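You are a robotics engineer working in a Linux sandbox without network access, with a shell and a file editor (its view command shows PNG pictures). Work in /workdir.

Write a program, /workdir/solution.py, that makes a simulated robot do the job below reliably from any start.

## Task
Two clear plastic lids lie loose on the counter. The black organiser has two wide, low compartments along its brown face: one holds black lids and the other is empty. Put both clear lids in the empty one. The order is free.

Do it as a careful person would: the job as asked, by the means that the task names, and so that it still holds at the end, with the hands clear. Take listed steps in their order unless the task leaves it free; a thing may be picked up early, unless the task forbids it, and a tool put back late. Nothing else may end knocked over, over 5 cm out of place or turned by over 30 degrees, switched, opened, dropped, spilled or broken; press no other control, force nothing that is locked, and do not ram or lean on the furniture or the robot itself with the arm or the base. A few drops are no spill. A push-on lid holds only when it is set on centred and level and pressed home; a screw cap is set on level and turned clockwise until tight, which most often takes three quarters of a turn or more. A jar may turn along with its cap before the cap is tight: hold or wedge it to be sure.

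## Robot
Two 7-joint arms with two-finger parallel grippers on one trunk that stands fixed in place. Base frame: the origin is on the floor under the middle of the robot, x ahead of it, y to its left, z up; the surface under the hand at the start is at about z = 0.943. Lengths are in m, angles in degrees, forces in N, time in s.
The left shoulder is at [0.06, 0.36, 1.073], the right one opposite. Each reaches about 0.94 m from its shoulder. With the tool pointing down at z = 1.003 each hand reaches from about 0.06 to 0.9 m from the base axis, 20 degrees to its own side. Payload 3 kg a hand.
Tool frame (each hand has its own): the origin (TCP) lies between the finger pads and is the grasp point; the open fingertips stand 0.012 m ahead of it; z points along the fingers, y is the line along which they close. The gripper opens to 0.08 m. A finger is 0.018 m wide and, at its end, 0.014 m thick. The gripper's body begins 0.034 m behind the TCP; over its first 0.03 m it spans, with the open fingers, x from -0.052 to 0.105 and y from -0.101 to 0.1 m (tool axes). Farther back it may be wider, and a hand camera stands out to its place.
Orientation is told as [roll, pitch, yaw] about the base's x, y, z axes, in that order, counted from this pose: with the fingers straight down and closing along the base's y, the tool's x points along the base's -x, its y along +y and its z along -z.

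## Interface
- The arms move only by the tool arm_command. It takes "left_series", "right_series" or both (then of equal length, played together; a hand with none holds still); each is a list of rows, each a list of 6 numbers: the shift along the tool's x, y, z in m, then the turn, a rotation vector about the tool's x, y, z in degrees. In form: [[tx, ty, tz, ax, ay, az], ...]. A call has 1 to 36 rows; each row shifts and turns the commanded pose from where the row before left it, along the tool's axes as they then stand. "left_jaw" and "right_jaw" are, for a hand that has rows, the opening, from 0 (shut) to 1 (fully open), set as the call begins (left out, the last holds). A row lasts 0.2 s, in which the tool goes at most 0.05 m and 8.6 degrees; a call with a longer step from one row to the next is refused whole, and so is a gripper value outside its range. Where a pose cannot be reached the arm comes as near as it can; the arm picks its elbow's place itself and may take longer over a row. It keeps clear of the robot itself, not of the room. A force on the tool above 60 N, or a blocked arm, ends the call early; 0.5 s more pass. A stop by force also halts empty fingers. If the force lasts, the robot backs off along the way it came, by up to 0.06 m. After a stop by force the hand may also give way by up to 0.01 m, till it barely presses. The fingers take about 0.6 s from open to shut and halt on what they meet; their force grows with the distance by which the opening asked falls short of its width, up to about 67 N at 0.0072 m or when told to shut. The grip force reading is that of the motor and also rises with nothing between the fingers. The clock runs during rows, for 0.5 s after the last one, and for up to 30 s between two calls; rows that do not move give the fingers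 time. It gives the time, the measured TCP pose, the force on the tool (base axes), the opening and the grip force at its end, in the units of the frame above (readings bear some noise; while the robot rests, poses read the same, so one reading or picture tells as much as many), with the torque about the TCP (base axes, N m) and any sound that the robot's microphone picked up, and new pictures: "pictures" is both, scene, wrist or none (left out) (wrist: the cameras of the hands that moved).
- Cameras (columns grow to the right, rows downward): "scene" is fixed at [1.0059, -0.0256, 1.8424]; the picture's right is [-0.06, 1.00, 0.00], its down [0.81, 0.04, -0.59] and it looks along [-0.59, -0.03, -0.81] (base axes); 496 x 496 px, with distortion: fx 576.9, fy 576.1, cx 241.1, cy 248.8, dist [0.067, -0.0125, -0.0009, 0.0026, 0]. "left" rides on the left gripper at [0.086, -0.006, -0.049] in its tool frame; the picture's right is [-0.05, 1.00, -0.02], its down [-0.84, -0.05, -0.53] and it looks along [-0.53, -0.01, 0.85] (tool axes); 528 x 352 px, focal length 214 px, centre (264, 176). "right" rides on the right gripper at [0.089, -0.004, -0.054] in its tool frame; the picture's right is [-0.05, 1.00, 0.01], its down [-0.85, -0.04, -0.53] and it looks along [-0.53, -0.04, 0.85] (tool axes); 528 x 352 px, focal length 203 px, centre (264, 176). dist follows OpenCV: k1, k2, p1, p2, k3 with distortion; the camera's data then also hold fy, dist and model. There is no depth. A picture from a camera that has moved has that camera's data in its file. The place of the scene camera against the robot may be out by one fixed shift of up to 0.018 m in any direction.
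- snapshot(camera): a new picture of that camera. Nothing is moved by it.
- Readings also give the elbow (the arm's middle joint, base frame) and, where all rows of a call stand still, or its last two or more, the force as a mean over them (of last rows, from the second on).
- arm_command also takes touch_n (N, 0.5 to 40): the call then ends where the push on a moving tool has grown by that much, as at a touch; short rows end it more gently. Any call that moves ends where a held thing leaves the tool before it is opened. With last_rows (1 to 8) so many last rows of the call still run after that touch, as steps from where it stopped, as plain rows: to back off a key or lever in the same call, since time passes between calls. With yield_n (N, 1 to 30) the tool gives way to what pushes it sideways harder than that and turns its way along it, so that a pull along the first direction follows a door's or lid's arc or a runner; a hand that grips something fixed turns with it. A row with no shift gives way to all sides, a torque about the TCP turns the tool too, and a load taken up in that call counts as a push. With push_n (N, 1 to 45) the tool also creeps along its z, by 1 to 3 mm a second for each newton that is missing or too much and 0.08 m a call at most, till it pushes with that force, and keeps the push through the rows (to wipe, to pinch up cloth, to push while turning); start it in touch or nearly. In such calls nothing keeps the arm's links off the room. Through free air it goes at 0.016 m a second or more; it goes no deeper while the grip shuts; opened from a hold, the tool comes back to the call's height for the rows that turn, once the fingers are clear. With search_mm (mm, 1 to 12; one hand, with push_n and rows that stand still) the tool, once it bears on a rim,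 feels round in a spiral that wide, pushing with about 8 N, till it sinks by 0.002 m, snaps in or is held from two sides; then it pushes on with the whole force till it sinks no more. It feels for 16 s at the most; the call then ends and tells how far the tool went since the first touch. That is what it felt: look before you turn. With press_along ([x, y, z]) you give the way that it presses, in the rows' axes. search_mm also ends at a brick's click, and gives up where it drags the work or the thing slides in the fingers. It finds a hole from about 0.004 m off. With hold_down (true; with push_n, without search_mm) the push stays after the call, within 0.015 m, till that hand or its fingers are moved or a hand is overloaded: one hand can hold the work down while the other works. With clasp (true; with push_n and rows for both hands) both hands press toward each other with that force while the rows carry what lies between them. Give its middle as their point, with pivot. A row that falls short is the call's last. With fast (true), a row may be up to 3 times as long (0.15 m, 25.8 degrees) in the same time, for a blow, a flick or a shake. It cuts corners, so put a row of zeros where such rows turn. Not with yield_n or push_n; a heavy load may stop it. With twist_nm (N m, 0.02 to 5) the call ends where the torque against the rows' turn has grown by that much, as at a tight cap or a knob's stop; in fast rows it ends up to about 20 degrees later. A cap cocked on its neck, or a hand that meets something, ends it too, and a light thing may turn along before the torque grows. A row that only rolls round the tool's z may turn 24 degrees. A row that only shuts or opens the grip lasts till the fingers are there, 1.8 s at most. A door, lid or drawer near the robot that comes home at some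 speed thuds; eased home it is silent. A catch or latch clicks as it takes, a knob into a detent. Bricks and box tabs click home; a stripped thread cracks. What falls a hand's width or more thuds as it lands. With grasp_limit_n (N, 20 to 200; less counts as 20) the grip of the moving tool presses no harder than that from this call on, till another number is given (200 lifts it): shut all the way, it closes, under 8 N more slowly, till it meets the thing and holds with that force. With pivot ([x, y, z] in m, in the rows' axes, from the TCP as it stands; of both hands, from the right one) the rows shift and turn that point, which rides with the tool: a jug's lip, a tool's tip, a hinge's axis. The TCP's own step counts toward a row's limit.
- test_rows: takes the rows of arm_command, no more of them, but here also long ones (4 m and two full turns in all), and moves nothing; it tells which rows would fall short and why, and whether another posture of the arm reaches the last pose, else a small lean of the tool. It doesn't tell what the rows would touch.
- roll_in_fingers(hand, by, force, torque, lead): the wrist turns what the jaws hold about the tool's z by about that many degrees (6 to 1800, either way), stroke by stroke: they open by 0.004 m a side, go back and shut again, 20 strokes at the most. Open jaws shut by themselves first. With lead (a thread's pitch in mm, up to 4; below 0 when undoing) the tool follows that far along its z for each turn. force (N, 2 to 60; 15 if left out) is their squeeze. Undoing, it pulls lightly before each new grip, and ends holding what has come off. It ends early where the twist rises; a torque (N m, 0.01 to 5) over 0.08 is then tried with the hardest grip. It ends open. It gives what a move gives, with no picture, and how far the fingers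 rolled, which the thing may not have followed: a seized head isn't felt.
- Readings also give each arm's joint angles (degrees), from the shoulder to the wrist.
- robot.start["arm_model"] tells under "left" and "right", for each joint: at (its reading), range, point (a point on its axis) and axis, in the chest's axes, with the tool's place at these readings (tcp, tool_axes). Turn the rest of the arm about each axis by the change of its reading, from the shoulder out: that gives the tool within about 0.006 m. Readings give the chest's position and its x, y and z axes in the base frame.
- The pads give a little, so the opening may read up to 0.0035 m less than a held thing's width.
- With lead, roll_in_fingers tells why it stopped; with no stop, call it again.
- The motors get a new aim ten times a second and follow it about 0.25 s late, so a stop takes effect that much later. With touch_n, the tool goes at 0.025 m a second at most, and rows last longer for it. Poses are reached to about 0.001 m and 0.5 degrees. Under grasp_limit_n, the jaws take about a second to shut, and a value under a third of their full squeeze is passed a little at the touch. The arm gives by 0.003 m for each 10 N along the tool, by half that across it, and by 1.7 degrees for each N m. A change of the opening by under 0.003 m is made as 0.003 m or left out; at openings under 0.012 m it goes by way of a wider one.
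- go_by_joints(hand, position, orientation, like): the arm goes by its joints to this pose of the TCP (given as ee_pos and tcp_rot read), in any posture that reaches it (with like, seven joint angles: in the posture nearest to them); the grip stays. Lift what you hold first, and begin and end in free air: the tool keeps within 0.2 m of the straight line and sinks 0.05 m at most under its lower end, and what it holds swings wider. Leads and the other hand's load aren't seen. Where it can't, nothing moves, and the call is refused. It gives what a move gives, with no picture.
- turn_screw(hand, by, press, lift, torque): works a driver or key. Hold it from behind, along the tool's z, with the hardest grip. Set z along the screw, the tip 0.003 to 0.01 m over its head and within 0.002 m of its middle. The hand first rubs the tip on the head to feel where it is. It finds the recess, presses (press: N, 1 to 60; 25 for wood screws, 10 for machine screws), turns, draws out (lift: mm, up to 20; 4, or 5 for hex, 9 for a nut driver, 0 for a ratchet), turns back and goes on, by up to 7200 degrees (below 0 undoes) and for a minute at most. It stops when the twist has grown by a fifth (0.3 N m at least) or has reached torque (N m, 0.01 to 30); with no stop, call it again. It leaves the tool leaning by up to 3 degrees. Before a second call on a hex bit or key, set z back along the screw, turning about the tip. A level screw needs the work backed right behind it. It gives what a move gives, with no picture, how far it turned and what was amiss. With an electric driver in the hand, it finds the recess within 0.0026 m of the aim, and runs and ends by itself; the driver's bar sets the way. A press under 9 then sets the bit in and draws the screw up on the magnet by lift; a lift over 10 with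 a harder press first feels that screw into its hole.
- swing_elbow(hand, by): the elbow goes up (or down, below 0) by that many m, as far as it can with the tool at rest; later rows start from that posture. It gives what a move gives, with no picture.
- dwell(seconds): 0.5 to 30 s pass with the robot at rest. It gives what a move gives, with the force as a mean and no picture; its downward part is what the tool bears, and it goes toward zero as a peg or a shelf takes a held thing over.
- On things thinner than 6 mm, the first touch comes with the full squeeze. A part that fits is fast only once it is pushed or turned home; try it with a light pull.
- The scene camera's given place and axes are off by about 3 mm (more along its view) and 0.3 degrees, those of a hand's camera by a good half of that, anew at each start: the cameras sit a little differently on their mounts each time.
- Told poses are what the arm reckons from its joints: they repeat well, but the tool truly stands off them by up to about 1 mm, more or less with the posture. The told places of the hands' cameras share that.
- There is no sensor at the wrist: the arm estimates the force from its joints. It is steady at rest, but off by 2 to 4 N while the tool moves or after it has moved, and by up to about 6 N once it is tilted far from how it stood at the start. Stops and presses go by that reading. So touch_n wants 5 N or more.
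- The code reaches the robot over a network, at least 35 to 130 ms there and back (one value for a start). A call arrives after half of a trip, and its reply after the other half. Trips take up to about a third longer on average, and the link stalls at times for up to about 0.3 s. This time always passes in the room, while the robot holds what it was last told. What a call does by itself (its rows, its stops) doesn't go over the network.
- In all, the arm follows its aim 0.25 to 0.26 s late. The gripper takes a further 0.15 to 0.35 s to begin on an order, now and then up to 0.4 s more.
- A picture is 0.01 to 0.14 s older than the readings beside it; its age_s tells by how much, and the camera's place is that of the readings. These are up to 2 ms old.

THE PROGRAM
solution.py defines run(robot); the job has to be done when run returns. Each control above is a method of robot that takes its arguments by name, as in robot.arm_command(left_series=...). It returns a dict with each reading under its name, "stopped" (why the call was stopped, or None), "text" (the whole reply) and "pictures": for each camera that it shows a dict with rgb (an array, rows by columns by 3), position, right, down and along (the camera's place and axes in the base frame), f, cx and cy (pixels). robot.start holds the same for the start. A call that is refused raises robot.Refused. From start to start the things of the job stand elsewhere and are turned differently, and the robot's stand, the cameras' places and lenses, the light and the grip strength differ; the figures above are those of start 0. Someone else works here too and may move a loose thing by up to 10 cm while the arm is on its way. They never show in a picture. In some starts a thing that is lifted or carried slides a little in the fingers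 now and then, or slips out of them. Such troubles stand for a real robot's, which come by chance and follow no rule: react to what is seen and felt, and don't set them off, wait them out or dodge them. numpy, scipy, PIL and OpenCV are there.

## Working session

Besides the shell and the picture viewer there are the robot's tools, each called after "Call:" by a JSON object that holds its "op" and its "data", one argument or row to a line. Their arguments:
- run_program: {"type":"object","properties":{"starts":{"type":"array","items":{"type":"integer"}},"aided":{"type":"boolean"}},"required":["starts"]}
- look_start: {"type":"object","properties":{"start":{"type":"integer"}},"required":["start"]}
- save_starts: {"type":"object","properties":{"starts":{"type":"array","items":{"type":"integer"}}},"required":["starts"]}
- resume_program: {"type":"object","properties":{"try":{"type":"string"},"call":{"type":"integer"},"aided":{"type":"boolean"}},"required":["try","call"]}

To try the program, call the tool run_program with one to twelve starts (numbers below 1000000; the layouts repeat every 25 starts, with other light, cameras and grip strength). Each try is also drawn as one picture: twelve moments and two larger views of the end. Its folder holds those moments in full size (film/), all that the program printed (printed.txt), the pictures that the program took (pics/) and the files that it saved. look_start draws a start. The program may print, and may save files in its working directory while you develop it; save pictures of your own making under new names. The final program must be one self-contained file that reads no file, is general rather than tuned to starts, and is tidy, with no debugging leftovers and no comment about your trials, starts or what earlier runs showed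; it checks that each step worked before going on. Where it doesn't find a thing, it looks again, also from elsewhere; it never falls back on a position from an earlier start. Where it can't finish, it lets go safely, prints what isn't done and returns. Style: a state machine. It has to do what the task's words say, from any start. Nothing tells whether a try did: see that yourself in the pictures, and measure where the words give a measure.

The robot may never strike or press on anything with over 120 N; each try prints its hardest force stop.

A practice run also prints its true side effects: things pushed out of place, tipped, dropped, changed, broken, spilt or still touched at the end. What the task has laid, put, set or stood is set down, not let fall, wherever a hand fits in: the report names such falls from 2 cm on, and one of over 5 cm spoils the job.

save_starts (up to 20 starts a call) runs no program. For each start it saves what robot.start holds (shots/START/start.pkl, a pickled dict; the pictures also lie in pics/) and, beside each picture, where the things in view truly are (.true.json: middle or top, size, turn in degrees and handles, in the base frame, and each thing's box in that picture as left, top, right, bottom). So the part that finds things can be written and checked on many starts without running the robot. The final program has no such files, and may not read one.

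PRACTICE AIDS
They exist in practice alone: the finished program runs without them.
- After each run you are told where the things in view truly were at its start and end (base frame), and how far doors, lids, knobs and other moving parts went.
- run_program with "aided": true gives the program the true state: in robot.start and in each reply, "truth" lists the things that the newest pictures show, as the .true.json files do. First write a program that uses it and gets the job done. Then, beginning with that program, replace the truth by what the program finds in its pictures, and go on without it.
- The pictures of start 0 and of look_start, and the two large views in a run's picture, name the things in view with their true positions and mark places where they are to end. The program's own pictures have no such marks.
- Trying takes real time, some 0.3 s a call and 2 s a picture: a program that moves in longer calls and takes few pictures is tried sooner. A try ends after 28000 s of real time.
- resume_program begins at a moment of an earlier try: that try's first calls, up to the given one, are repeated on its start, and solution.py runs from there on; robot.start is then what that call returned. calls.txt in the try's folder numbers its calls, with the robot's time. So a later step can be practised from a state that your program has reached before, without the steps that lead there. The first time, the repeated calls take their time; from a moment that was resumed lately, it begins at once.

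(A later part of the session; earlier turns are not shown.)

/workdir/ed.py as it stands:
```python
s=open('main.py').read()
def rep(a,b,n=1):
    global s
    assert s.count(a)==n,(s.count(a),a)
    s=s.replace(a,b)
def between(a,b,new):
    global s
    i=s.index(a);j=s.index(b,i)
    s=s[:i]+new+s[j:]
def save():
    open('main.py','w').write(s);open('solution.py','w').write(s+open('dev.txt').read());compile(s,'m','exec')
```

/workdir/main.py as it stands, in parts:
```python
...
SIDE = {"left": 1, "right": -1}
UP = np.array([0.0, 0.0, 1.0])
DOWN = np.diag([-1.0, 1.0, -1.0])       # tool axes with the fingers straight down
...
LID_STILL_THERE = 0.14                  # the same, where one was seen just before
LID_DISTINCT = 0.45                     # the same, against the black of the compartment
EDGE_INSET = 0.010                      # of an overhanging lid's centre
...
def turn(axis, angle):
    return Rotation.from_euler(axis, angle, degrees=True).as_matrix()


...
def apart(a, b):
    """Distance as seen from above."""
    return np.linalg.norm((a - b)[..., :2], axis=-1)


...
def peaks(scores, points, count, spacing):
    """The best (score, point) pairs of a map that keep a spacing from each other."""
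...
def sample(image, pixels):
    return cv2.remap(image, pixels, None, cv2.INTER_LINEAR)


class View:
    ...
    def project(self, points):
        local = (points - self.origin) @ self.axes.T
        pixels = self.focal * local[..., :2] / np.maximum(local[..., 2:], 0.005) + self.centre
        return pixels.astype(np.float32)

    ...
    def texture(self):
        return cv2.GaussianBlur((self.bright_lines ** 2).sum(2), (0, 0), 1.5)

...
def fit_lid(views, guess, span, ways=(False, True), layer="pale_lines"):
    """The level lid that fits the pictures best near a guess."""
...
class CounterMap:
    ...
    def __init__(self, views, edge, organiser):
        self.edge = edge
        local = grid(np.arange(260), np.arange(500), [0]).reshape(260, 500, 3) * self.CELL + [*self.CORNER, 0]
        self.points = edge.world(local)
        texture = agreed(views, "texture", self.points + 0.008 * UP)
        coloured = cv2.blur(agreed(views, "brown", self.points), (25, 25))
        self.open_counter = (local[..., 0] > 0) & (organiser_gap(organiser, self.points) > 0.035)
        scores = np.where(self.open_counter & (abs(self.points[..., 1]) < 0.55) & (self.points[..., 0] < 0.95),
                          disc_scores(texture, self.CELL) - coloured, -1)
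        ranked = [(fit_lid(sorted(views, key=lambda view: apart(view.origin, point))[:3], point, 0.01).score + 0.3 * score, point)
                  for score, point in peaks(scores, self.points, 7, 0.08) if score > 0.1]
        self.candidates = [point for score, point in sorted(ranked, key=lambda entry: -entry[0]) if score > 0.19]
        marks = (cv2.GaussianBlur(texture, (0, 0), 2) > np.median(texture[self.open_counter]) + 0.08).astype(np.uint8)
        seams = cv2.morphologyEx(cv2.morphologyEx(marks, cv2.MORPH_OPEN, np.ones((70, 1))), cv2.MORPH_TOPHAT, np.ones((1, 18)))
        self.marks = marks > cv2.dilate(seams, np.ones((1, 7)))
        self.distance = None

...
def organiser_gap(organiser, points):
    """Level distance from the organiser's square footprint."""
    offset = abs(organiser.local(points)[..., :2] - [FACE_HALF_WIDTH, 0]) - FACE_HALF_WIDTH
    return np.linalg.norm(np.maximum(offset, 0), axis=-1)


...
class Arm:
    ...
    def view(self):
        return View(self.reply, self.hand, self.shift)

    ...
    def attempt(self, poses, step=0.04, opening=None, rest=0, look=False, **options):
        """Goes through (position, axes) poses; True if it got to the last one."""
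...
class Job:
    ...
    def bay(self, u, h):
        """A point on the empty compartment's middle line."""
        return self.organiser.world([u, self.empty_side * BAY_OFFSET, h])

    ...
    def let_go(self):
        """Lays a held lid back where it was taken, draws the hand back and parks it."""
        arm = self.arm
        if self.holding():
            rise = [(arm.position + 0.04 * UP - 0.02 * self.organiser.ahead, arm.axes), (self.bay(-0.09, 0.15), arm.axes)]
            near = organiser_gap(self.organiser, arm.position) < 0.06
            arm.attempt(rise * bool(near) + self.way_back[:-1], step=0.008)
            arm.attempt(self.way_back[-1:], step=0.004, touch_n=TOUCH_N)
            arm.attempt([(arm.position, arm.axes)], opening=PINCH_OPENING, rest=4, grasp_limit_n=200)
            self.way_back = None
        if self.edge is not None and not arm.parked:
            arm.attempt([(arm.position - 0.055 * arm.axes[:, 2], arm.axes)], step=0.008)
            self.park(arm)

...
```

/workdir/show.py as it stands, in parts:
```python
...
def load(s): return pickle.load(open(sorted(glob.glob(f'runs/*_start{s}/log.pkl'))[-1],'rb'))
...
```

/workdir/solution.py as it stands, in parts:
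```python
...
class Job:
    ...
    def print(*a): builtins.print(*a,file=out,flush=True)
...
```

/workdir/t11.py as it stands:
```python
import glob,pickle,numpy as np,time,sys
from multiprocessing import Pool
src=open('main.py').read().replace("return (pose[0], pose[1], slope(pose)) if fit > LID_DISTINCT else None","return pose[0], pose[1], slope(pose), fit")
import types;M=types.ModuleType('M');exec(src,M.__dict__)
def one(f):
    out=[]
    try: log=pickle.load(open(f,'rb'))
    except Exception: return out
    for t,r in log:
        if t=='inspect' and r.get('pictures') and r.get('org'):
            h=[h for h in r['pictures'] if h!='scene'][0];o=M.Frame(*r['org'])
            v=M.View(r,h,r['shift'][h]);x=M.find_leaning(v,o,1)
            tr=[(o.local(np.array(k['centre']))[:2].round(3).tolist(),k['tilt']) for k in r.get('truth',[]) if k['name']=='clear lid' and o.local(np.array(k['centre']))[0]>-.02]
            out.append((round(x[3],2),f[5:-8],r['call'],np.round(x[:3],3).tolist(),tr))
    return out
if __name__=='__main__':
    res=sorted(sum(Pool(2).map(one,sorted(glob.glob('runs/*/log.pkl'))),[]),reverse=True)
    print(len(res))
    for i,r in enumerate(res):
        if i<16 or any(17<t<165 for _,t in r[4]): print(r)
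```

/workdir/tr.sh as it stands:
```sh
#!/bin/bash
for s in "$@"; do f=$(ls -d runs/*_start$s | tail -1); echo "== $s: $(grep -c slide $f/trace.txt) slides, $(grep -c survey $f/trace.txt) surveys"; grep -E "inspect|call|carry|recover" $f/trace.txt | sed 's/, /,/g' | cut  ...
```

```bash
cd /workdir && sed -i "s/    for t,r in log:/    if len(log[0])!=2: return out\n    for t,r in log:/; s#runs/\*/log.pkl#runs/*start???/log.pkl#" t11.py && time OMP_NUM_THREADS=1 OPENBLAS_NUM_THREADS=1 python3 t11.py
```

```text
97
(np.float64(0.83), '017_start127', 89, [0.04, 0.022, 59.608], [([0.043, 0.033], 60), ([0.084, 0.056], 0)])
(np.float64(0.8), '017_start128', 88, [0.062, 0.03, 36.001], [([0.075, 0.062], 0), ([0.059, 0.037], 36)])
(np.float64(0.7), '015_start110', 48, [0.045, 0.068, 22.522], [([0.051, 0.067], 22)])
(np.float64(0.37), '026_start206', 90, [0.038, 0.078, 29.476], [([0.09, 0.065], 0), ([0.051, 0.067], 14)])
(np.float64(0.35), '027_start222', 97, [0.04, 0.062, 22.344], [([0.062, 0.063], 0), ([0.057, 0.066], 6)])
(np.float64(0.35), '026_start218', 108, [0.037, 0.049, 18.616], [([0.053, 0.067], 0), ([0.059, 0.069], 7)])
(np.float64(0.35), '017_start115', 84, [0.067, 0.063, 41.743], [([0.08, 0.06], 0), ([0.052, 0.059], 13)])
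(np.float64(0.35), '015_start105', 84, [0.049, 0.065, 26.044], [([0.058, 0.066], 10), ([0.068, 0.067], 0)])
(np.float64(0.35), '014_start104', 56, [0.036, 0.062, 26.558], [([0.056, 0.061], 0)])
(np.float64(0.34), '030_start240', 54, [0.042, 0.065, 20.156], [([0.067, 0.058], 0)])
(np.float64(0.34), '027_start217', 60, [0.04, 0.062, 18.339], [([0.058, 0.064], 0)])
(np.float64(0.34), '026_start219', 87, [0.048, 0.068, 26.575], [([0.088, 0.062], 0), ([0.058, 0.066], 14)])
(np.float64(0.34), '017_start123', 92, [0.045, 0.084, 26.529], [([0.061, 0.066], 8), ([0.054, 0.068], 0)])
(np.float64(0.34), '015_start110', 84, [0.054, 0.064, 44.942], [([0.054, 0.065], 0), ([0.062, 0.063], 9)])
(np.float64(0.33), '027_start217', 105, [0.046, 0.058, 48.97], [([0.053, 0.068], 13), ([0.098, 0.067], 0)])
(np.float64(0.33), '027_start214', 101, [0.048, 0.042, 19.609], [([0.078, 0.063], 0), ([0.062, 0.066], 12)])
real	4m29.199s
user	7m54.899s
sys	0m16.577s
```

```bash
cd /workdir && sed -i 's/^LID_DISTINCT = 0.45 /LID_DISTINCT = 0.5  /' main.py && python3 - <<'EOF'
import json,glob,collections,ast,re
c=collections.Counter()
for f in glob.glob('shots/*/pics/*scene*.true.json'):
    d=json.load(open(f))
    for t in (d if isinstance(d,list) else d.get('things',d)):
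        if 'bay' in t['name'] or t['name']=='clear lid': c[(t['name'],tuple(t['size']),t.get('tilt'))]+=1
print(c)
s=open('main.py').read();tree=ast.parse(s)
names=set()
for n in ast.walk(tree):
    if isinstance(n,(ast.FunctionDef,ast.ClassDef)): names.add(n.name)
    if isinstance(n,ast.Name) and isinstance(n.ctx,ast.Store): names.add(n.id)
    if isinstance(n,ast.Attribute) and isinstance(n.ctx,ast.Store): names.add(n.attr)
loads={n.id for n in ast.walk(tree) if isinstance(n,ast.Name) and isinstance(n.ctx,ast.Load)}|{n.attr for n in ast.walk(tree) if isinstance(n,ast.Attribute) and isinstance(n.ctx,ast.Load)}|{n.value for n in ast.walk(tree) if isinstance(n,ast.Constant) and isinstance(n.value,str)}
print('unused',names-loads)
for f in ast.walk(tree):
    if isinstance(f,ast.FunctionDef):
        st={n.id for n in ast.walk(f) if isinstance(n,ast.Name) and isinstance(n.ctx,ast.Store)}|{a.arg for a in f.args.args};ld={n.id for n in ast.walk(f) if isinstance(n,ast.Name) and isinstance(n.ctx,ast.Load)}
        if st-ld-{'_'}: print(f.name,st-ld)
for i,l in enumerate(s.split('\n'),1):
    if len(l)>120: print(i,l)
EOF
```

```text
Counter({('clear lid', (0.097, 0.097, 0.019), 0): 50, ('organiser front left bay', (0.12, 0.132), None): 25})
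unused {'_', '__init__'}
439     return np.percentile(sample(grey, view.project(place + patch)), 25) - np.median(sample(grey, view.project(backdrop + patch)))
457         ranked = [(fit_lid(sorted(views, key=lambda view: apart(view.origin, point))[:3], point, 0.01).score + 0.3 * score, point)
461         seams = cv2.morphologyEx(cv2.morphologyEx(marks, cv2.MORPH_OPEN, np.ones((70, 1))), cv2.MORPH_TOPHAT, np.ones((1, 18)))
882             poses = {hand: (shift + [x, y * side, SURVEY_HEIGHT], turn("y", pitch) @ DOWN) for hand, side in SIDE.items()}
1137             rise = [(arm.position + 0.04 * UP - 0.02 * self.organiser.ahead, arm.axes), (self.bay(-0.09, 0.15), arm.axes)]
```

```bash
cd /workdir && cat > e.py <<'EOF'
from ed import *
rep("""    return np.percentile(sample(grey, view.project(place + patch)), 25) - np.median(sample(grey, view.project(backdrop + patch)))
""","""    through, beside = (sample(grey, view.project(middle + patch)) for middle in (place, backdrop))
    return np.percentile(through, 25) - np.median(beside)
""")
between("        ranked = [(fit_lid(","        self.marks = marks >",'''        ranked = []
        for score, point in peaks(scores, self.points, 7, 0.08):
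            if score > 0.1:
                nearest = sorted(views, key=lambda view: apart(view.origin, point))[:3]
                ranked.append((fit_lid(nearest, point, 0.01).score + 0.3 * score, point))
        self.candidates = [point for score, point in sorted(ranked, key=lambda entry: -entry[0]) if score > 0.19]
        marks = (cv2.GaussianBlur(texture, (0, 0), 2) > np.median(texture[self.open_counter]) + 0.08).astype(np.uint8)
        long_marks = cv2.morphologyEx(marks, cv2.MORPH_OPEN, np.ones((70, 1)))
        seams = cv2.morphologyEx(long_marks, cv2.MORPH_TOPHAT, np.ones((1, 18)))
''')
rep("""turn("y", pitch) @ DOWN) for hand, side in SIDE.items()}""","""turn("y", pitch) @ DOWN)
                     for hand, side in SIDE.items()}""")
between("            rise = [(arm.position + 0.04","            arm.attempt(self.way_back[-1:]",'''            if organiser_gap(self.organiser, arm.position) < 0.06:
                arm.attempt([(arm.position + 0.04 * UP - 0.02 * self.organiser.ahead, arm.axes),
                             (self.bay(-0.09, 0.15), arm.axes)], step=0.008)
            arm.attempt(self.way_back[:-1], step=0.008)
''')
save()
EOF
python3 e.py && cp main.py solution.py && cp main.py m4.py && awk 'length>120' solution.py
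```

```text
(no output)
```

Call:
{"op": "run_program", "data": {
  "starts": [300,301,302,303,304,305,306,307,308,309,310,311]
}}

```text
start 300: the program ran to its end; ended at 261 s after 104 calls; force stops 0; side effects: none; picture: runs/031_start300/film.png
truly, at the start (base frame, m): clear lid middle [0.563, -0.234, 0.952], turned -61.0 degrees; organiser front left bay top [0.733, -0.016, 0.947], turned -99.0 degrees; clear lid middle [0.571, 0.155, 0.952], turned 103.0 degrees
truly, at the end (base frame, m): clear lid middle [0.711, -0.011, 0.967], turned -66.0 degrees; organiser front left bay top [0.733, -0.016, 0.947], turned -99.0 degrees; clear lid middle [0.733, -0.011, 0.956], turned 94.0 degrees; clear plastic cup middle [0.502, -0.564, 0.995], turned -129.0 degrees; clear plastic cup middle [0.392, -0.66, 0.995], turned -14.0 degrees; clear plastic cup middle [0.56, -0.728, 0.995], turned -89.0 degrees
truly, parts that move: top counter chest drawer slides from 0 (shut) to 475 (open) mm: 0 at the start, 0 to 0 on the way, 0 at the end; second counter chest drawer slides from 0 (shut) to 475 (open) mm: 0 at the start, 0 to 0 on the way, 0 at the end
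Done: both clear lids lie in the compartment that was empty.

start 301: the program ran to its end; ended at 263 s after 99 calls; force stops 0; side effects: none; picture: runs/031_start301/film.png
truly, at the start (base frame, m): clear lid middle [0.488, -0.219, 0.955], turned -150.0 degrees; organiser front left bay top [0.904, -0.014, 0.949], turned -88.0 degrees; clear lid middle [0.555, -0.068, 0.955], turned -176.0 degrees
truly, at the end (base frame, m): clear lid middle [0.884, -0.011, 0.967], turned -146.0 degrees; organiser front left bay top [0.904, -0.014, 0.949], turned -88.0 degrees; clear lid middle [0.896, -0.01, 0.959], turned -167.0 degrees; clear plastic cup middle [0.455, -0.691, 0.998], turned -21.0 degrees; clear plastic cup middle [0.612, -0.596, 0.998], turned -132.0 degrees
truly, parts that move: top counter chest drawer slides from 0 (shut) to 475 (open) mm: 0 at the start, 0 to 0 on the way, 0 at the end; second counter chest drawer slides from 0 (shut) to 475 (open) mm: 0 at the start, 0 to 0 on the way, 0 at the end
Done: both clear lids lie in the compartment that was empty.

start 302: the program ran to its end; ended at 271 s after 110 calls; force stops 0; side effects: none; picture: runs/031_start302/film.png
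truly, at the start (base frame, m): clear lid middle [0.558, -0.168, 0.951], turned -172.0 degrees; organiser front left bay top [0.762, 0.025, 0.945], turned -95.0 degrees; clear lid middle [0.557, 0.119, 0.951], turned 57.0 degrees
truly, at the end (base frame, m): clear lid middle [0.777, 0.029, 0.955], turned -172.0 degrees; organiser front left bay top [0.762, 0.025, 0.945], turned -95.0 degrees; clear lid middle [0.741, 0.03, 0.966], turned 52.0 degrees; clear plastic cup middle [0.437, -0.644, 0.994], turned -39.0 degrees; clear plastic cup middle [0.565, -0.525, 0.994], turned -106.0 degrees; clear plastic cup middle [0.629, -0.643, 0.994], turned -74.0 degrees
truly, parts that move: top counter chest drawer slides from 0 (shut) to 475 (open) mm: 0 at the start, 0 to 0 on the way, 0 at the end; second counter chest drawer slides from 0 (shut) to 475 (open) mm: 0 at the start, 0 to 0 on the way, 0 at the end
Done: both clear lids lie in the compartment that was empty.

start 303: the program ran to its end; ended at 255 s after 97 calls; force stops 0; side effects: none; picture: runs/031_start303/film.png
truly, at the start (base frame, m): clear lid middle [0.648, -0.084, 0.957], turned 88.0 degrees; organiser front left bay top [0.87, 0.189, 0.951], turned -81.0 degrees; clear lid middle [0.588, 0.107, 0.957], turned -29.0 degrees
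truly, at the end (base frame, m): clear lid middle [0.87, 0.177, 0.961], turned 32.0 degrees; organiser front left bay top [0.87, 0.189, 0.951], turned -81.0 degrees; clear lid middle [0.85, 0.188, 0.972], turned -24.0 degrees; clear plastic cup middle [0.479, -0.617, 1.0], turned -63.0 degrees; clear plastic cup middle [0.586, -0.467, 1.0], turned -43.0 degrees; lid middle [0.671, -0.747, 1.157], turned -90.0 degrees
truly, parts that move: top counter chest drawer slides from 0 (shut) to 475 (open) mm: 0 at the start, 0 to 0 on the way, 0 at the end; second counter chest drawer slides from 0 (shut) to 475 (open) mm: 0 at the start, 0 to 0 on the way, 0 at the end
Done: both clear lids lie in the compartment that was empty.

start 304: the program ran to its end; ended at 256 s after 97 calls; force stops 0; side effects: none; picture: runs/031_start304/film.png
truly, at the start (base frame, m): clear lid middle [0.638, -0.023, 0.946], turned -123.0 degrees; organiser front left bay top [0.878, 0.122, 0.94], turned -85.0 degrees; clear lid middle [0.655, 0.116, 0.946], turned -60.0 degrees
truly, at the end (base frame, m): clear lid middle [0.865, 0.118, 0.95], turned -113.0 degrees; organiser front left bay top [0.879, 0.122, 0.94], turned -85.0 degrees; clear lid middle [0.863, 0.124, 0.957], turned -60.0 degrees; clear plastic cup middle [0.523, -0.642, 0.989], turned 7.0 degrees; clear plastic cup middle [0.668, -0.543, 0.989], turned -98.0 degrees
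truly, parts that move: top counter chest drawer slides from 0 (shut) to 475 (open) mm: 0 at the start, 0 to 0 on the way, 0 at the end; second counter chest drawer slides from 0 (shut) to 475 (open) mm: 0 at the start, 0 to 0 on the way, 0 at the end
Done: both clear lids lie in the compartment that was empty.

start 305: the program ran to its end; ended at 220 s after 85 calls; force stops 0; side effects: none; picture: runs/031_start305/film.png
truly, at the start (base frame, m): clear lid middle [0.527, -0.186, 0.954], turned -31.0 degrees; organiser front left bay top [0.692, -0.029, 0.948], turned -92.0 degrees; clear lid middle [0.38, 0.078, 0.954], turned -90.0 degrees; black lid middle [0.674, -0.172, 1.037], turned -115.0 degrees; black lid middle [0.674, -0.171, 1.029], turned 99.0 degrees; black lid middle [0.674, -0.171, 1.021], turned -2.0 degrees; black lid middle [0.674, -0.171, 1.013], turned 144.0 degrees; black lid middle [0.674, -0.171, 1.005], turned -25.0 degrees; paper cup middle [0.811, -0.176, 1.115], turned -10.0 degrees; black lid middle [0.674, -0.17, 0.997], turned 9.0 degrees; black lid middle [0.674, -0.17, 0.989], turned 88.0 degrees; black lid middle [0.674, -0.17, 0.981], turned -81.0 degrees
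truly, at the end (base frame, m): clear lid middle [0.672, -0.024, 0.969], turned -37.0 degrees; organiser front left bay top [0.692, -0.029, 0.948], turned -92.0 degrees; clear lid middle [0.709, -0.025, 0.958], turned -79.0 degrees; clear plastic cup middle [0.48, -0.634, 0.997], turned -71.0 degrees; clear plastic cup middle [0.583, -0.564, 0.997], turned -80.0 degrees
truly, parts that move: top counter chest drawer slides from 0 (shut) to 475 (open) mm: 0 at the start, 0 to 0 on the way, 0 at the end; second counter chest drawer slides from 0 (shut) to 475 (open) mm: 0 at the start, 0 to 0 on the way, 0 at the end
Done: both clear lids lie in the compartment that was empty.

start 306: the program ran to its end; ended at 242 s after 92 calls; force stops 0; side effects: none; picture: runs/031_start306/film.png
truly, at the start (base frame, m): clear lid middle [0.552, -0.22, 0.95], turned 52.0 degrees; organiser front left bay top [0.873, 0.114, 0.944], turned -105.0 degrees; clear lid middle [0.562, 0.146, 0.95], turned 83.0 degrees
truly, at the end (base frame, m): clear lid middle [0.859, 0.123, 0.954], turned 46.0 degrees; organiser front left bay top [0.873, 0.114, 0.944], turned -105.0 degrees; clear lid middle [0.858, 0.123, 0.959], turned 61.0 degrees; clear plastic cup middle [0.503, -0.547, 0.993], turned 17.0 degrees; clear plastic cup middle [0.669, -0.424, 0.993], turned -105.0 degrees; paper cup middle [0.677, 0.584, 0.986], turned -76.0 degrees
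truly, parts that move: second counter chest drawer slides from 0 (shut) to 475 (open) mm: 0 at the start, 0 to 0 on the way, 0 at the end; top counter chest drawer slides from 0 (shut) to 475 (open) mm: 0 at the start, 0 to 0 on the way, 0 at the end
Done: both clear lids lie in the compartment that was empty.

start 307: the program ran to its end; ended at 234 s after 90 calls; force stops 0; side effects: none; picture: runs/031_start307/film.png
truly, at the start (base frame, m): clear lid middle [0.505, -0.051, 0.947], turned -23.0 degrees; organiser front left bay top [0.671, 0.092, 0.941], turned -80.0 degrees; clear lid middle [0.508, 0.309, 0.947], turned -131.0 degrees
truly, at the end (base frame, m): clear lid middle [0.661, 0.094, 0.951], turned -16.0 degrees; organiser front left bay top [0.671, 0.092, 0.941], turned -80.0 degrees; clear lid middle [0.661, 0.094, 0.956], turned -137.0 degrees; clear plastic cup middle [0.553, -0.561, 0.99], turned -41.0 degrees; paper cup middle [0.584, 0.625, 0.983], turned -39.0 degrees; lid middle [0.712, -0.683, 1.147], turned -84.0 degrees; clear plastic cup middle [0.696, -0.415, 0.99], turned -47.0 degrees
truly, parts that move: second counter chest drawer slides from 0 (shut) to 475 (open) mm: 0 at the start, 0 to 0 on the way, 0 at the end; top counter chest drawer slides from 0 (shut) to 475 (open) mm: 0 at the start, 0 to 0 on the way, 0 at the end
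Done: both clear lids lie in the compartment that was empty.

start 308: the program ran to its end; ended at 265 s after 104 calls; force stops 0; side effects: none; picture: runs/031_start308/film.png
truly, at the start (base frame, m): clear lid middle [0.559, -0.036, 0.943], turned -68.0 degrees; organiser front left bay top [0.821, 0.2, 0.938], turned -90.0 degrees; clear lid middle [0.647, 0.149, 0.943], turned -40.0 degrees
truly, at the end (base frame, m): clear lid middle [0.821, 0.2, 0.947], turned -76.0 degrees; organiser front left bay top [0.821, 0.2, 0.938], turned -90.0 degrees; clear lid middle [0.801, 0.198, 0.958], turned -55.0 degrees; paper cup middle [0.573, 0.546, 0.98], turned -123.0 degrees; clear plastic cup middle [0.507, -0.666, 0.987], turned -55.0 degrees; clear plastic cup middle [0.676, -0.498, 0.987], turned -85.0 degrees; paper cup middle [0.551, 0.722, 0.98], turned -51.0 degrees
truly, parts that move: top counter chest drawer slides from 0 (shut) to 475 (open) mm: 0 at the start, 0 to 0 on the way, 0 at the end; second counter chest drawer slides from 0 (shut) to 475 (open) mm: 0 at the start, 0 to 0 on the way, 0 at the end
Done: both clear lids lie in the compartment that was empty.

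start 309: the program ran to its end; ended at 245 s after 89 calls; force stops 0; side effects: none; picture: runs/031_start309/film.png
truly, at the start (base frame, m): clear lid middle [0.621, 0.143, 0.941], turned 1.0 degrees; organiser front left bay top [0.855, 0.127, 0.936], turned -108.0 degrees; clear lid middle [0.623, 0.261, 0.941], turned -162.0 degrees
truly, at the end (base frame, m): clear lid middle [0.845, 0.135, 0.945], turned -17.0 degrees; organiser front left bay top [0.855, 0.127, 0.936], turned -108.0 degrees; clear lid middle [0.844, 0.135, 0.951], turned 175.0 degrees; clear plastic cup middle [0.478, -0.54, 0.984], turned -57.0 degrees; clear plastic cup middle [0.578, -0.486, 0.984], turned -64.0 degrees; clear plastic cup middle [0.655, -0.573, 0.984], turned -40.0 degrees; paper cup middle [0.571, 0.7, 0.978], turned -54.0 degrees; paper cup middle [0.671, 0.574, 0.978], turned -108.0 degrees
truly, parts that move: top counter chest drawer slides from 0 (shut) to 475 (open) mm: 0 at the start, 0 to 0 on the way, 0 at the end; second counter chest drawer slides from 0 (shut) to 475 (open) mm: 0 at the start, 0 to 0 on the way, 0 at the end
Done: both clear lids lie in the compartment that was empty.

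start 310: the program ran to its end; ended at 243 s after 91 calls; force stops 0; side effects: none; picture: runs/031_start310/film.png
truly, at the start (base frame, m): clear lid middle [0.568, -0.024, 0.947], turned 136.0 degrees; organiser front left bay top [0.733, 0.075, 0.941], turned -73.0 degrees; clear lid middle [0.46, 0.256, 0.947], turned 81.0 degrees; black lid middle [0.765, -0.065, 1.03], turned -95.0 degrees; black lid middle [0.765, -0.065, 1.022], turned 119.0 degrees; black lid middle [0.765, -0.065, 1.014], turned 18.0 degrees; black lid middle [0.765, -0.064, 1.006], turned 164.0 degrees; black lid middle [0.765, -0.064, 0.998], turned -5.0 degrees; black lid middle [0.765, -0.064, 0.99], turned 29.0 degrees; black lid middle [0.765, -0.064, 0.982], turned 107.0 degrees; clear plastic cup middle [0.6, -0.423, 0.99], turned -90.0 degrees; black lid middle [0.765, -0.064, 0.974], turned -61.0 degrees
truly, at the end (base frame, m): clear lid middle [0.746, 0.077, 0.951], turned 156.0 degrees; organiser front left bay top [0.733, 0.075, 0.941], turned -73.0 degrees; clear lid middle [0.714, 0.075, 0.962], turned 85.0 degrees; clear plastic cup middle [0.474, -0.591, 0.99], turned -56.0 degrees; paper cup middle [0.51, 0.618, 0.984], turned -125.0 degrees; clear plastic cup middle [0.6, -0.423, 0.99], turned -90.0 degrees; clear plastic cup middle [0.649, -0.607, 0.99], turned -1.0 degrees
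truly, parts that move: second counter chest drawer slides from 0 (shut) to 475 (open) mm: 0 at the start, 0 to 0 on the way, 0 at the end; top counter chest drawer slides from 0 (shut) to 475 (open) mm: 0 at the start, 0 to 0 on the way, 0 at the end
Done: both clear lids lie in the compartment that was empty.

start 311: the program ran to its end; ended at 247 s after 94 calls; force stops 0; side effects: none; picture: runs/031_start311/film.png
truly, at the start (base frame, m): clear lid middle [0.568, 0.02, 0.944], turned -81.0 degrees; organiser front left bay top [0.908, 0.043, 0.939], turned -115.0 degrees; clear lid middle [0.767, 0.191, 0.944], turned -58.0 degrees
truly, at the end (base frame, m): clear lid middle [0.898, 0.049, 0.948], turned -115.0 degrees; organiser front left bay top [0.908, 0.043, 0.939], turned -115.0 degrees; clear lid middle [0.895, 0.053, 0.956], turned -80.0 degrees; clear plastic cup middle [0.522, -0.582, 0.988], turned -152.0 degrees; clear plastic cup middle [0.45, -0.696, 0.988], turned -33.0 degrees
truly, parts that move: top counter chest drawer slides from 0 (shut) to 475 (open) mm: 0 at the start, 0 to 0 on the way, 0 at the end; second counter chest drawer slides from 0 (shut) to 475 (open) mm: 0 at the start, 0 to 0 on the way, 0 at the end
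Done: both clear lids lie in the compartment that was empty.
```

Call:
{"op": "run_program", "data": {
  "starts": [312,313,314,315,316,317,318,319,320,321,322,323]
}}

```text
start 312: the program ran to its end; ended at 304 s after 115 calls; force stops 0; side effects: none; picture: runs/032_start312/film.png
truly, at the start (base frame, m): clear lid middle [0.63, -0.21, 0.955], turned 34.0 degrees; organiser front left bay top [0.848, -0.062, 0.95], turned -82.0 degrees; clear lid middle [0.701, -0.053, 0.955], turned 170.0 degrees
truly, at the end (base frame, m): clear lid middle [0.834, -0.059, 0.959], turned 43.0 degrees; organiser front left bay top [0.848, -0.062, 0.95], turned -82.0 degrees; clear lid middle [0.834, -0.059, 0.965], turned 172.0 degrees; clear plastic cup middle [0.569, -0.676, 0.998], turned 10.0 degrees; clear plastic cup middle [0.653, -0.574, 0.998], turned -139.0 degrees; paper cup middle [0.685, 0.483, 0.992], turned -44.0 degrees
truly, parts that move: top counter chest drawer slides from 0 (shut) to 475 (open) mm: 0 at the start, 0 to 0 on the way, 0 at the end; second counter chest drawer slides from 0 (shut) to 475 (open) mm: 0 at the start, 0 to 0 on the way, 0 at the end
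Done: both clear lids lie in the compartment that was empty.

start 313: the program ran to its end; ended at 220 s after 82 calls; force stops 0; side effects: none; picture: runs/032_start313/film.png
truly, at the start (base frame, m): clear lid middle [0.335, -0.129, 0.944], turned -88.0 degrees; organiser front left bay top [0.642, 0.024, 0.938], turned -94.0 degrees; clear lid middle [0.327, 0.135, 0.944], turned -100.0 degrees; black lid middle [0.621, -0.119, 1.027], turned -116.0 degrees; black lid middle [0.621, -0.118, 1.019], turned 98.0 degrees; black lid middle [0.621, -0.118, 1.011], turned -4.0 degrees; black lid middle [0.621, -0.118, 1.003], turned 143.0 degrees; paper cup middle [0.758, -0.126, 1.105], turned -12.0 degrees; black lid middle [0.621, -0.118, 0.995], turned -26.0 degrees; black lid middle [0.621, -0.117, 0.987], turned 8.0 degrees; black lid middle [0.621, -0.117, 0.979], turned 86.0 degrees; black lid middle [0.621, -0.117, 0.971], turned -83.0 degrees; paper cup middle [0.765, -0.021, 1.105], turned 169.0 degrees; black lid middle [0.621, -0.117, 0.963], turned -139.0 degrees; paper cup middle [0.765, -0.021, 1.096], turned -168.0 degrees; black lid middle [0.621, -0.117, 0.955], turned -15.0 degrees
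truly, at the end (base frame, m): clear lid middle [0.632, 0.023, 0.958], turned -100.0 degrees; organiser front left bay top [0.642, 0.024, 0.938], turned -94.0 degrees; clear lid middle [0.649, 0.022, 0.948], turned -103.0 degrees; clear plastic cup middle [0.452, -0.588, 0.987], turned 5.0 degrees; clear plastic cup middle [0.551, -0.503, 0.987], turned -62.0 degrees; clear plastic cup middle [0.616, -0.644, 0.987], turned -59.0 degrees
truly, parts that move: top counter chest drawer slides from 0 (shut) to 475 (open) mm: 0 at the start, 0 to 0 on the way, 0 at the end; second counter chest drawer slides from 0 (shut) to 475 (open) mm: 0 at the start, 0 to 0 on the way, 0 at the end
Done: both clear lids lie in the compartment that was empty.

start 314: the program ran to its end; ended at 263 s after 96 calls; force stops 0; side effects: none; picture: runs/032_start314/film.png
truly, at the start (base frame, m): clear lid middle [0.624, -0.011, 0.952], turned -5.0 degrees; organiser front left bay top [0.834, -0.079, 0.947], turned -81.0 degrees; clear lid middle [0.694, 0.205, 0.952], turned -102.0 degrees; paper cup middle [0.739, 0.449, 0.989], turned -97.0 degrees
truly, at the end (base frame, m): clear lid middle [0.853, -0.071, 0.956], turned 40.0 degrees; organiser front left bay top [0.834, -0.079, 0.947], turned -81.0 degrees; clear lid middle [0.814, -0.078, 0.967], turned -92.0 degrees; clear plastic cup middle [0.581, -0.55, 0.995], turned -58.0 degrees; clear plastic cup middle [0.46, -0.676, 0.995], turned -64.0 degrees
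truly, parts that move: top counter chest drawer slides from 0 (shut) to 475 (open) mm: 0 at the start, 0 to 0 on the way, 0 at the end; second counter chest drawer slides from 0 (shut) to 475 (open) mm: 0 at the start, 0 to 0 on the way, 0 at the end
Done: both clear lids lie in the compartment that was empty.

start 315: the program ran to its end; ended at 251 s after 93 calls; force stops 0; side effects: none; picture: runs/032_start315/film.png
truly, at the start (base frame, m): clear lid middle [0.671, 0.001, 0.95], turned 10.0 degrees; organiser front left bay top [0.862, 0.163, 0.944], turned -78.0 degrees; clear lid middle [0.565, 0.226, 0.95], turned -59.0 degrees; paper cup middle [0.652, 0.511, 0.986], turned -42.0 degrees
truly, at the end (base frame, m): clear lid middle [0.858, 0.166, 0.954], turned 22.0 degrees; organiser front left bay top [0.862, 0.163, 0.944], turned -78.0 degrees; clear lid middle [0.841, 0.162, 0.964], turned -49.0 degrees; clear plastic cup middle [0.532, -0.617, 0.993], turned -10.0 degrees; clear plastic cup middle [0.605, -0.491, 0.993], turned -41.0 degrees; paper cup middle [0.652, 0.511, 0.986], turned -42.0 degrees
truly, parts that move: top counter chest drawer slides from 0 (shut) to 475 (open) mm: 0 at the start, 0 to 0 on the way, 0 at the end; second counter chest drawer slides from 0 (shut) to 475 (open) mm: 0 at the start, 0 to 0 on the way, 0 at the end
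Done: both clear lids lie in the compartment that was empty.

start 316: the program ran to its end; ended at 262 s after 95 calls; force stops 0; side effects: none; picture: runs/032_start316/film.png
truly, at the start (base frame, m): clear lid middle [0.611, -0.369, 0.946], turned 57.0 degrees; organiser front left bay top [0.839, -0.117, 0.94], turned -105.0 degrees; clear lid middle [0.632, 0.113, 0.946], turned 119.0 degrees
truly, at the end (base frame, m): clear lid middle [0.819, -0.108, 0.961], turned 43.0 degrees; clear lid middle [0.855, -0.122, 0.95], turned 105.0 degrees; clear plastic cup middle [0.605, -0.534, 0.989], turned -49.0 degrees; clear plastic cup middle [0.477, -0.696, 0.989], turned -56.0 degrees
truly, parts that move: top counter chest drawer slides from 0 (shut) to 475 (open) mm: 0 at the start, 0 to 0 on the way, 0 at the end; second counter chest drawer slides from 0 (shut) to 475 (open) mm: 0 at the start, 0 to 0 on the way, 0 at the end
Done: both clear lids lie in the compartment that was empty.

start 317: the program ran to its end; ended at 262 s after 99 calls; force stops 0; side effects: none; picture: runs/032_start317/film.png
truly, at the start (base frame, m): clear lid middle [0.646, -0.269, 0.941], turned -46.0 degrees; organiser front left bay top [0.881, -0.02, 0.935], turned -72.0 degrees; clear lid middle [0.69, 0.159, 0.941], turned 134.0 degrees
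truly, at the end (base frame, m): clear lid middle [0.86, -0.026, 0.955], turned -30.0 degrees; organiser front left bay top [0.881, -0.02, 0.935], turned -72.0 degrees; clear lid middle [0.875, -0.018, 0.945], turned 146.0 degrees; clear plastic cup middle [0.531, -0.633, 0.984], turned -37.0 degrees; clear plastic cup middle [0.662, -0.443, 0.984], turned -146.0 degrees
truly, parts that move: top counter chest drawer slides from 0 (shut) to 475 (open) mm: 0 at the start, 0 to 0 on the way, 0 at the end; second counter chest drawer slides from 0 (shut) to 475 (open) mm: 0 at the start, 0 to 0 on the way, 0 at the end
Done: both clear lids lie in the compartment that was empty.

start 318: the program ran to its end; ended at 295 s after 114 calls; force stops 0; side effects: none; picture: runs/032_start318/film.png
truly, at the start (base frame, m): clear lid middle [0.629, -0.226, 0.954], turned -59.0 degrees; organiser front left bay top [0.94, -0.054, 0.948], turned -110.0 degrees; clear lid middle [0.778, -0.036, 0.954], turned 53.0 degrees
truly, at the end (base frame, m): clear lid middle [0.934, -0.052, 0.958], turned -80.0 degrees; organiser front left bay top [0.939, -0.054, 0.948], turned -110.0 degrees; clear lid middle [0.92, -0.043, 0.985], turned 37.0 degrees; clear plastic cup middle [0.6, -0.589, 0.997], turned -75.0 degrees; clear plastic cup middle [0.472, -0.718, 0.997], turned 2.0 degrees
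truly, parts that move: top counter chest drawer slides from 0 (shut) to 475 (open) mm: 0 at the start, 0 to 0 on the way, 0 at the end; second counter chest drawer slides from 0 (shut) to 475 (open) mm: 0 at the start, 0 to 0 on the way, 0 at the end
Done: both clear lids lie in the compartment that was empty.

start 319: the program ran to its end; ended at 249 s after 88 calls; force stops 0; side effects: none; picture: runs/032_start319/film.png
truly, at the start (base frame, m): clear lid middle [0.585, 0.003, 0.958], turned 63.0 degrees; organiser front left bay top [0.809, 0.213, 0.953], turned -105.0 degrees; clear lid middle [0.558, 0.292, 0.958], turned -46.0 degrees
truly, at the end (base frame, m): clear lid middle [0.818, 0.21, 0.962], turned 60.0 degrees; organiser front left bay top [0.809, 0.213, 0.953], turned -105.0 degrees; clear lid middle [0.788, 0.22, 0.974], turned -72.0 degrees; clear plastic cup middle [0.482, -0.609, 1.002], turned 6.0 degrees; paper cup middle [0.557, 0.588, 0.995], turned -97.0 degrees; clear plastic cup middle [0.631, -0.475, 1.002], turned -125.0 degrees; clear plastic cup middle [0.602, -0.587, 1.002], turned -107.0 degrees
truly, parts that move: top counter chest drawer slides from 0 (shut) to 475 (open) mm: 0 at the start, 0 to 0 on the way, 0 at the end; second counter chest drawer slides from 0 (shut) to 475 (open) mm: 0 at the start, 0 to 0 on the way, 0 at the end
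Done: both clear lids lie in the compartment that was empty.

start 320: the program ran to its end; ended at 237 s after 91 calls; force stops 0; side effects: none; picture: runs/032_start320/film.png
truly, at the start (base frame, m): clear lid middle [0.509, 0.029, 0.943], turned -144.0 degrees; organiser front left bay top [0.644, 0.086, 0.938], turned -79.0 degrees; clear lid middle [0.343, 0.186, 0.943], turned -75.0 degrees
truly, at the end (base frame, m): clear lid middle [0.626, 0.086, 0.958], turned -132.0 degrees; organiser front left bay top [0.644, 0.086, 0.938], turned -79.0 degrees; clear lid middle [0.647, 0.1, 0.947], turned 16.0 degrees; clear plastic cup middle [0.55, -0.577, 0.986], turned -27.0 degrees; clear plastic cup middle [0.639, -0.438, 0.986], turned -91.0 degrees; lid middle [0.674, -0.699, 1.144], turned -86.0 degrees
truly, parts that move: top counter chest drawer slides from 0 (shut) to 475 (open) mm: 0 at the start, 0 to 0 on the way, 0 at the end; second counter chest drawer slides from 0 (shut) to 475 (open) mm: 0 at the start, 0 to 0 on the way, 0 at the end
Done: both clear lids lie in the compartment that was empty.

start 321: the program ran to its end; ended at 259 s after 101 calls; force stops 0; side effects: none; picture: runs/032_start321/film.png
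truly, at the start (base frame, m): clear lid middle [0.666, -0.193, 0.946], turned -157.0 degrees; organiser front left bay top [0.818, -0.089, 0.94], turned -69.0 degrees; clear lid middle [0.622, -0.032, 0.946], turned -78.0 degrees; clear plastic cup middle [0.595, -0.493, 0.989], turned -71.0 degrees
truly, at the end (base frame, m): clear lid middle [0.799, -0.094, 0.961], turned -137.0 degrees; organiser front left bay top [0.818, -0.089, 0.94], turned -69.0 degrees; clear lid middle [0.816, -0.087, 0.95], turned -59.0 degrees; clear plastic cup middle [0.595, -0.493, 0.989], turned -71.0 degrees; clear plastic cup middle [0.536, -0.649, 0.989], turned -15.0 degrees; clear plastic cup middle [0.679, -0.586, 0.989], turned -53.0 degrees
truly, parts that move: top counter chest drawer slides from 0 (shut) to 475 (open) mm: 0 at the start, 0 to 0 on the way, 0 at the end; second counter chest drawer slides from 0 (shut) to 475 (open) mm: 0 at the start, 0 to 0 on the way, 0 at the end
Done: both clear lids lie in the compartment that was empty.

start 322: the program ran to its end; ended at 245 s after 94 calls; force stops 0; side effects: none; picture: runs/032_start322/film.png
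truly, at the start (base frame, m): clear lid middle [0.521, -0.154, 0.949], turned 150.0 degrees; organiser front left bay top [0.776, 0.131, 0.944], turned -88.0 degrees; clear lid middle [0.489, 0.246, 0.949], turned -6.0 degrees
truly, at the end (base frame, m): clear lid middle [0.768, 0.135, 0.953], turned 124.0 degrees; organiser front left bay top [0.776, 0.131, 0.944], turned -88.0 degrees; clear lid middle [0.759, 0.137, 0.961], turned -9.0 degrees; clear plastic cup middle [0.494, -0.565, 0.993], turned 35.0 degrees; clear plastic cup middle [0.632, -0.405, 0.993], turned -103.0 degrees; paper cup middle [0.601, 0.626, 0.986], turned -80.0 degrees
truly, parts that move: top counter chest drawer slides from 0 (shut) to 475 (open) mm: 0 at the start, 0 to 0 on the way, 0 at the end; second counter chest drawer slides from 0 (shut) to 475 (open) mm: 0 at the start, 0 to 0 on the way, 0 at the end
Done: both clear lids lie in the compartment that was empty.

start 323: the program ran to its end; ended at 259 s after 100 calls; force stops 0; side effects: none; picture: runs/032_start323/film.png
truly, at the start (base frame, m): clear lid middle [0.591, -0.273, 0.944], turned 43.0 degrees; organiser front left bay top [0.854, -0.076, 0.938], turned -108.0 degrees; clear lid middle [0.611, 0.088, 0.944], turned 154.0 degrees
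truly, at the end (base frame, m): clear lid middle [0.835, -0.069, 0.959], turned 39.0 degrees; organiser front left bay top [0.854, -0.076, 0.938], turned -108.0 degrees; clear lid middle [0.875, -0.078, 0.948], turned 136.0 degrees; clear plastic cup middle [0.41, -0.591, 0.987], turned -69.0 degrees; clear plastic cup middle [0.578, -0.577, 0.987], turned -104.0 degrees; clear plastic cup middle [0.531, -0.703, 0.987], turned -73.0 degrees; lid middle [0.6, -0.807, 1.144], turned -77.0 degrees; paper cup middle [0.626, 0.655, 0.98], turned -43.0 degrees
truly, parts that move: second counter chest drawer slides from 0 (shut) to 475 (open) mm: 0 at the start, 0 to 0 on the way, 0 at the end; top counter chest drawer slides from 0 (shut) to 475 (open) mm: 0 at the start, 0 to 0 on the way, 0 at the end
Done: both clear lids lie in the compartment that was empty.
```

```bash
cd /workdir && tail -16 runs/032_start318/calls.txt | cut -c1-220; ls runs/032_start318/pics | tail -8; python3 - <<'EOF'
import glob,cv2,numpy as np
fs=sorted(glob.glob('runs/032_start318/pics/*.png'))[-3:]
ims=[cv2.imread(f) for f in fs]
film=cv2.imread('runs/032_start318/film.png')[600:,:]
top=np.hstack(ims[:2]);big=cv2.resize(ims[2],None,fx=2,fy=2,interpolation=cv2.INTER_CUBIC)
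cv2.imwrite('v/a.jpg',np.vstack([top,big,cv2.resize(film,(1056,330))]))
EOF
```

```text
99 246.9 s arm_command
100 250.4 s arm_command
101 251.6 s arm_command
102 256.4 s arm_command
103 259.3 s arm_command
104 262.1 s arm_command
105 264.4 s arm_command
106 266.2 s arm_command
107 268.0 s arm_command
108 274.1 s arm_command
109 277.6 s arm_command
110 279.2 s arm_command
111 280.9 s arm_command
112 283.5 s arm_command
113 291.3 s arm_command
114 294.6 s go_by_joints
121_right.json
121_right.png
131_right.json
131_right.png
132_right.json
132_right.png
143_right.json
143_right.png
```

View /workdir/v/a.jpg

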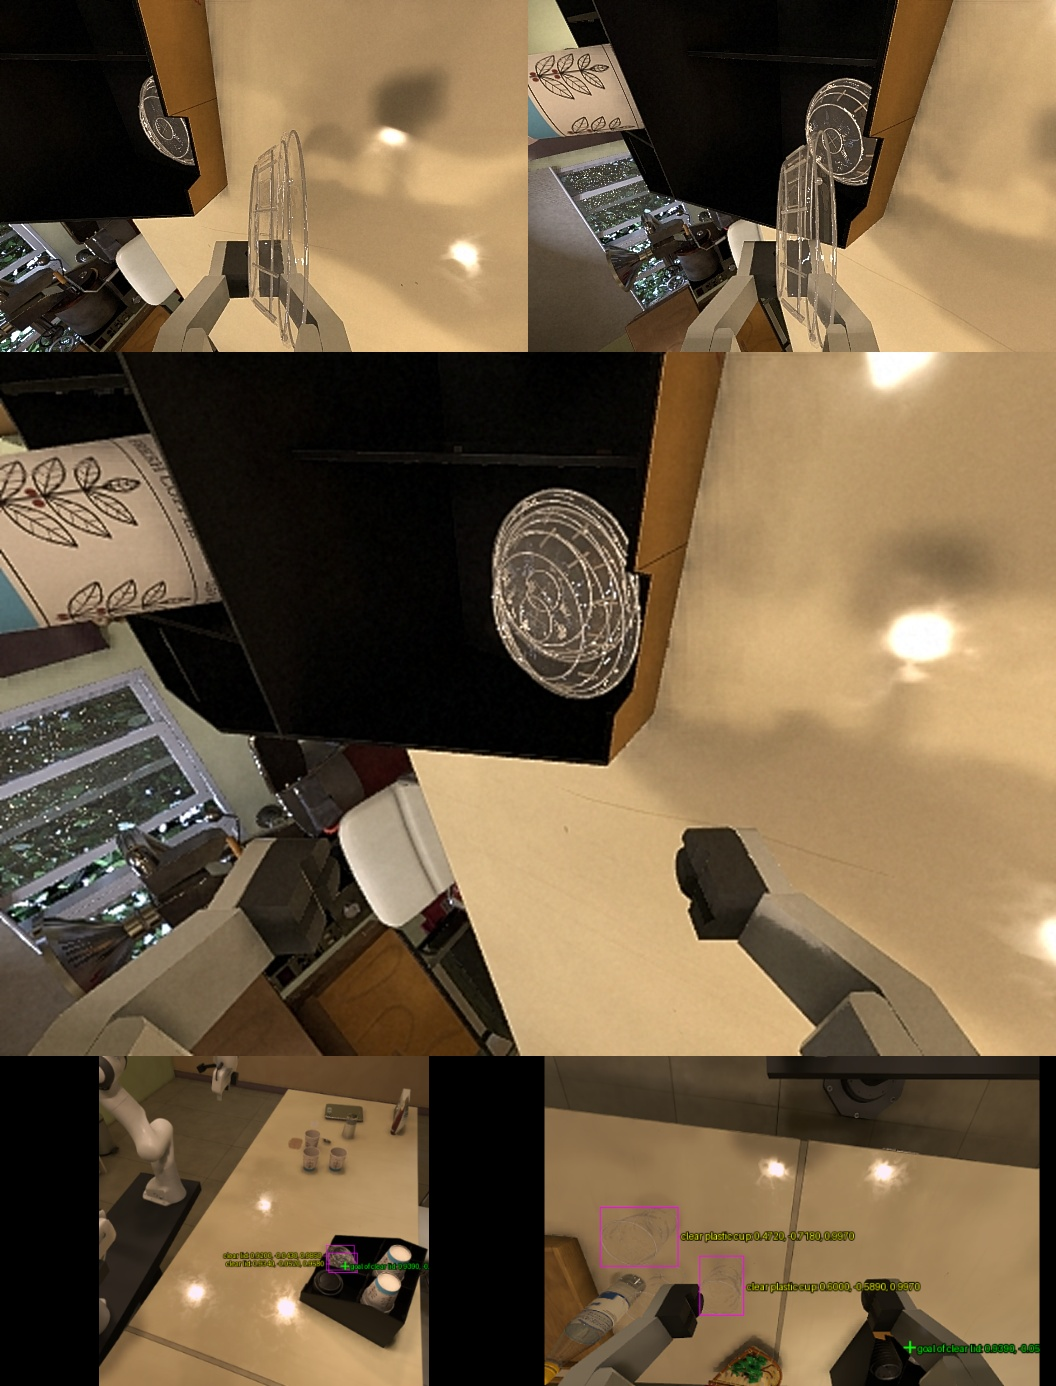

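```bash
cd /workdir && cat main.py dev.txt > solution.py
```

```text
(no output)
```

Call:
{"op": "run_program", "data": {
  "starts": [318],
  "aided": true
}}

```text
start 318: the program ran to its end; ended at 253 s after 96 calls; force stops 0; side effects: none; picture: runs/033_start318/film.png
truly, at the start (base frame, m): clear lid middle [0.629, -0.226, 0.954], turned -59.0 degrees; organiser front left bay top [0.94, -0.054, 0.948], turned -110.0 degrees; clear lid middle [0.778, -0.036, 0.954], turned 53.0 degrees
truly, at the end (base frame, m): clear lid middle [0.952, -0.052, 0.958], turned -75.0 degrees; organiser front left bay top [0.939, -0.054, 0.948], turned -110.0 degrees; clear lid middle [0.922, -0.048, 0.969], turned 37.0 degrees; clear plastic cup middle [0.6, -0.589, 0.997], turned -75.0 degrees; clear plastic cup middle [0.472, -0.718, 0.997], turned 2.0 degrees
truly, parts that move: top counter chest drawer slides from 0 (shut) to 475 (open) mm: 0 at the start, 0 to 0 on the way, 0 at the end; second counter chest drawer slides from 0 (shut) to 475 (open) mm: 0 at the start, 0 to 0 on the way, 0 at the end
Done: both clear lids lie in the compartment that was empty.
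```

```bash
cd /workdir && bash tr.sh 318
```

```text
== 318: 5 slides, 1 surveys
42 carry r 0.0038 [([0.001,0.008,0.026],63)] 
50 inspect r  [([0.054,0.071,0.013],0),([-0.084,0.025,0.009],0)]  fit 0.77[-20  13] haze 0.36399999260902405
82 carry r 0.0042 [([0.002,0.007,0.027],62)] 
   call 89 [('right hand out of reach,approached as far as the arm can','row 27 (row 27: the arm is stretched; short by 0.005 m and 0.0 degrees)')]
   call 90 [('right hand out of reach,approached as far as the arm can','row 15 (row 15: the arm is stretched; short by 0.003 m and 0.0 degrees)')]
92 inspect r  [([0.086,0.072,0.013],0),([0.056,0.065,0.024],13)]  fit 0.63[10  4] haze 0.703000009059906
```

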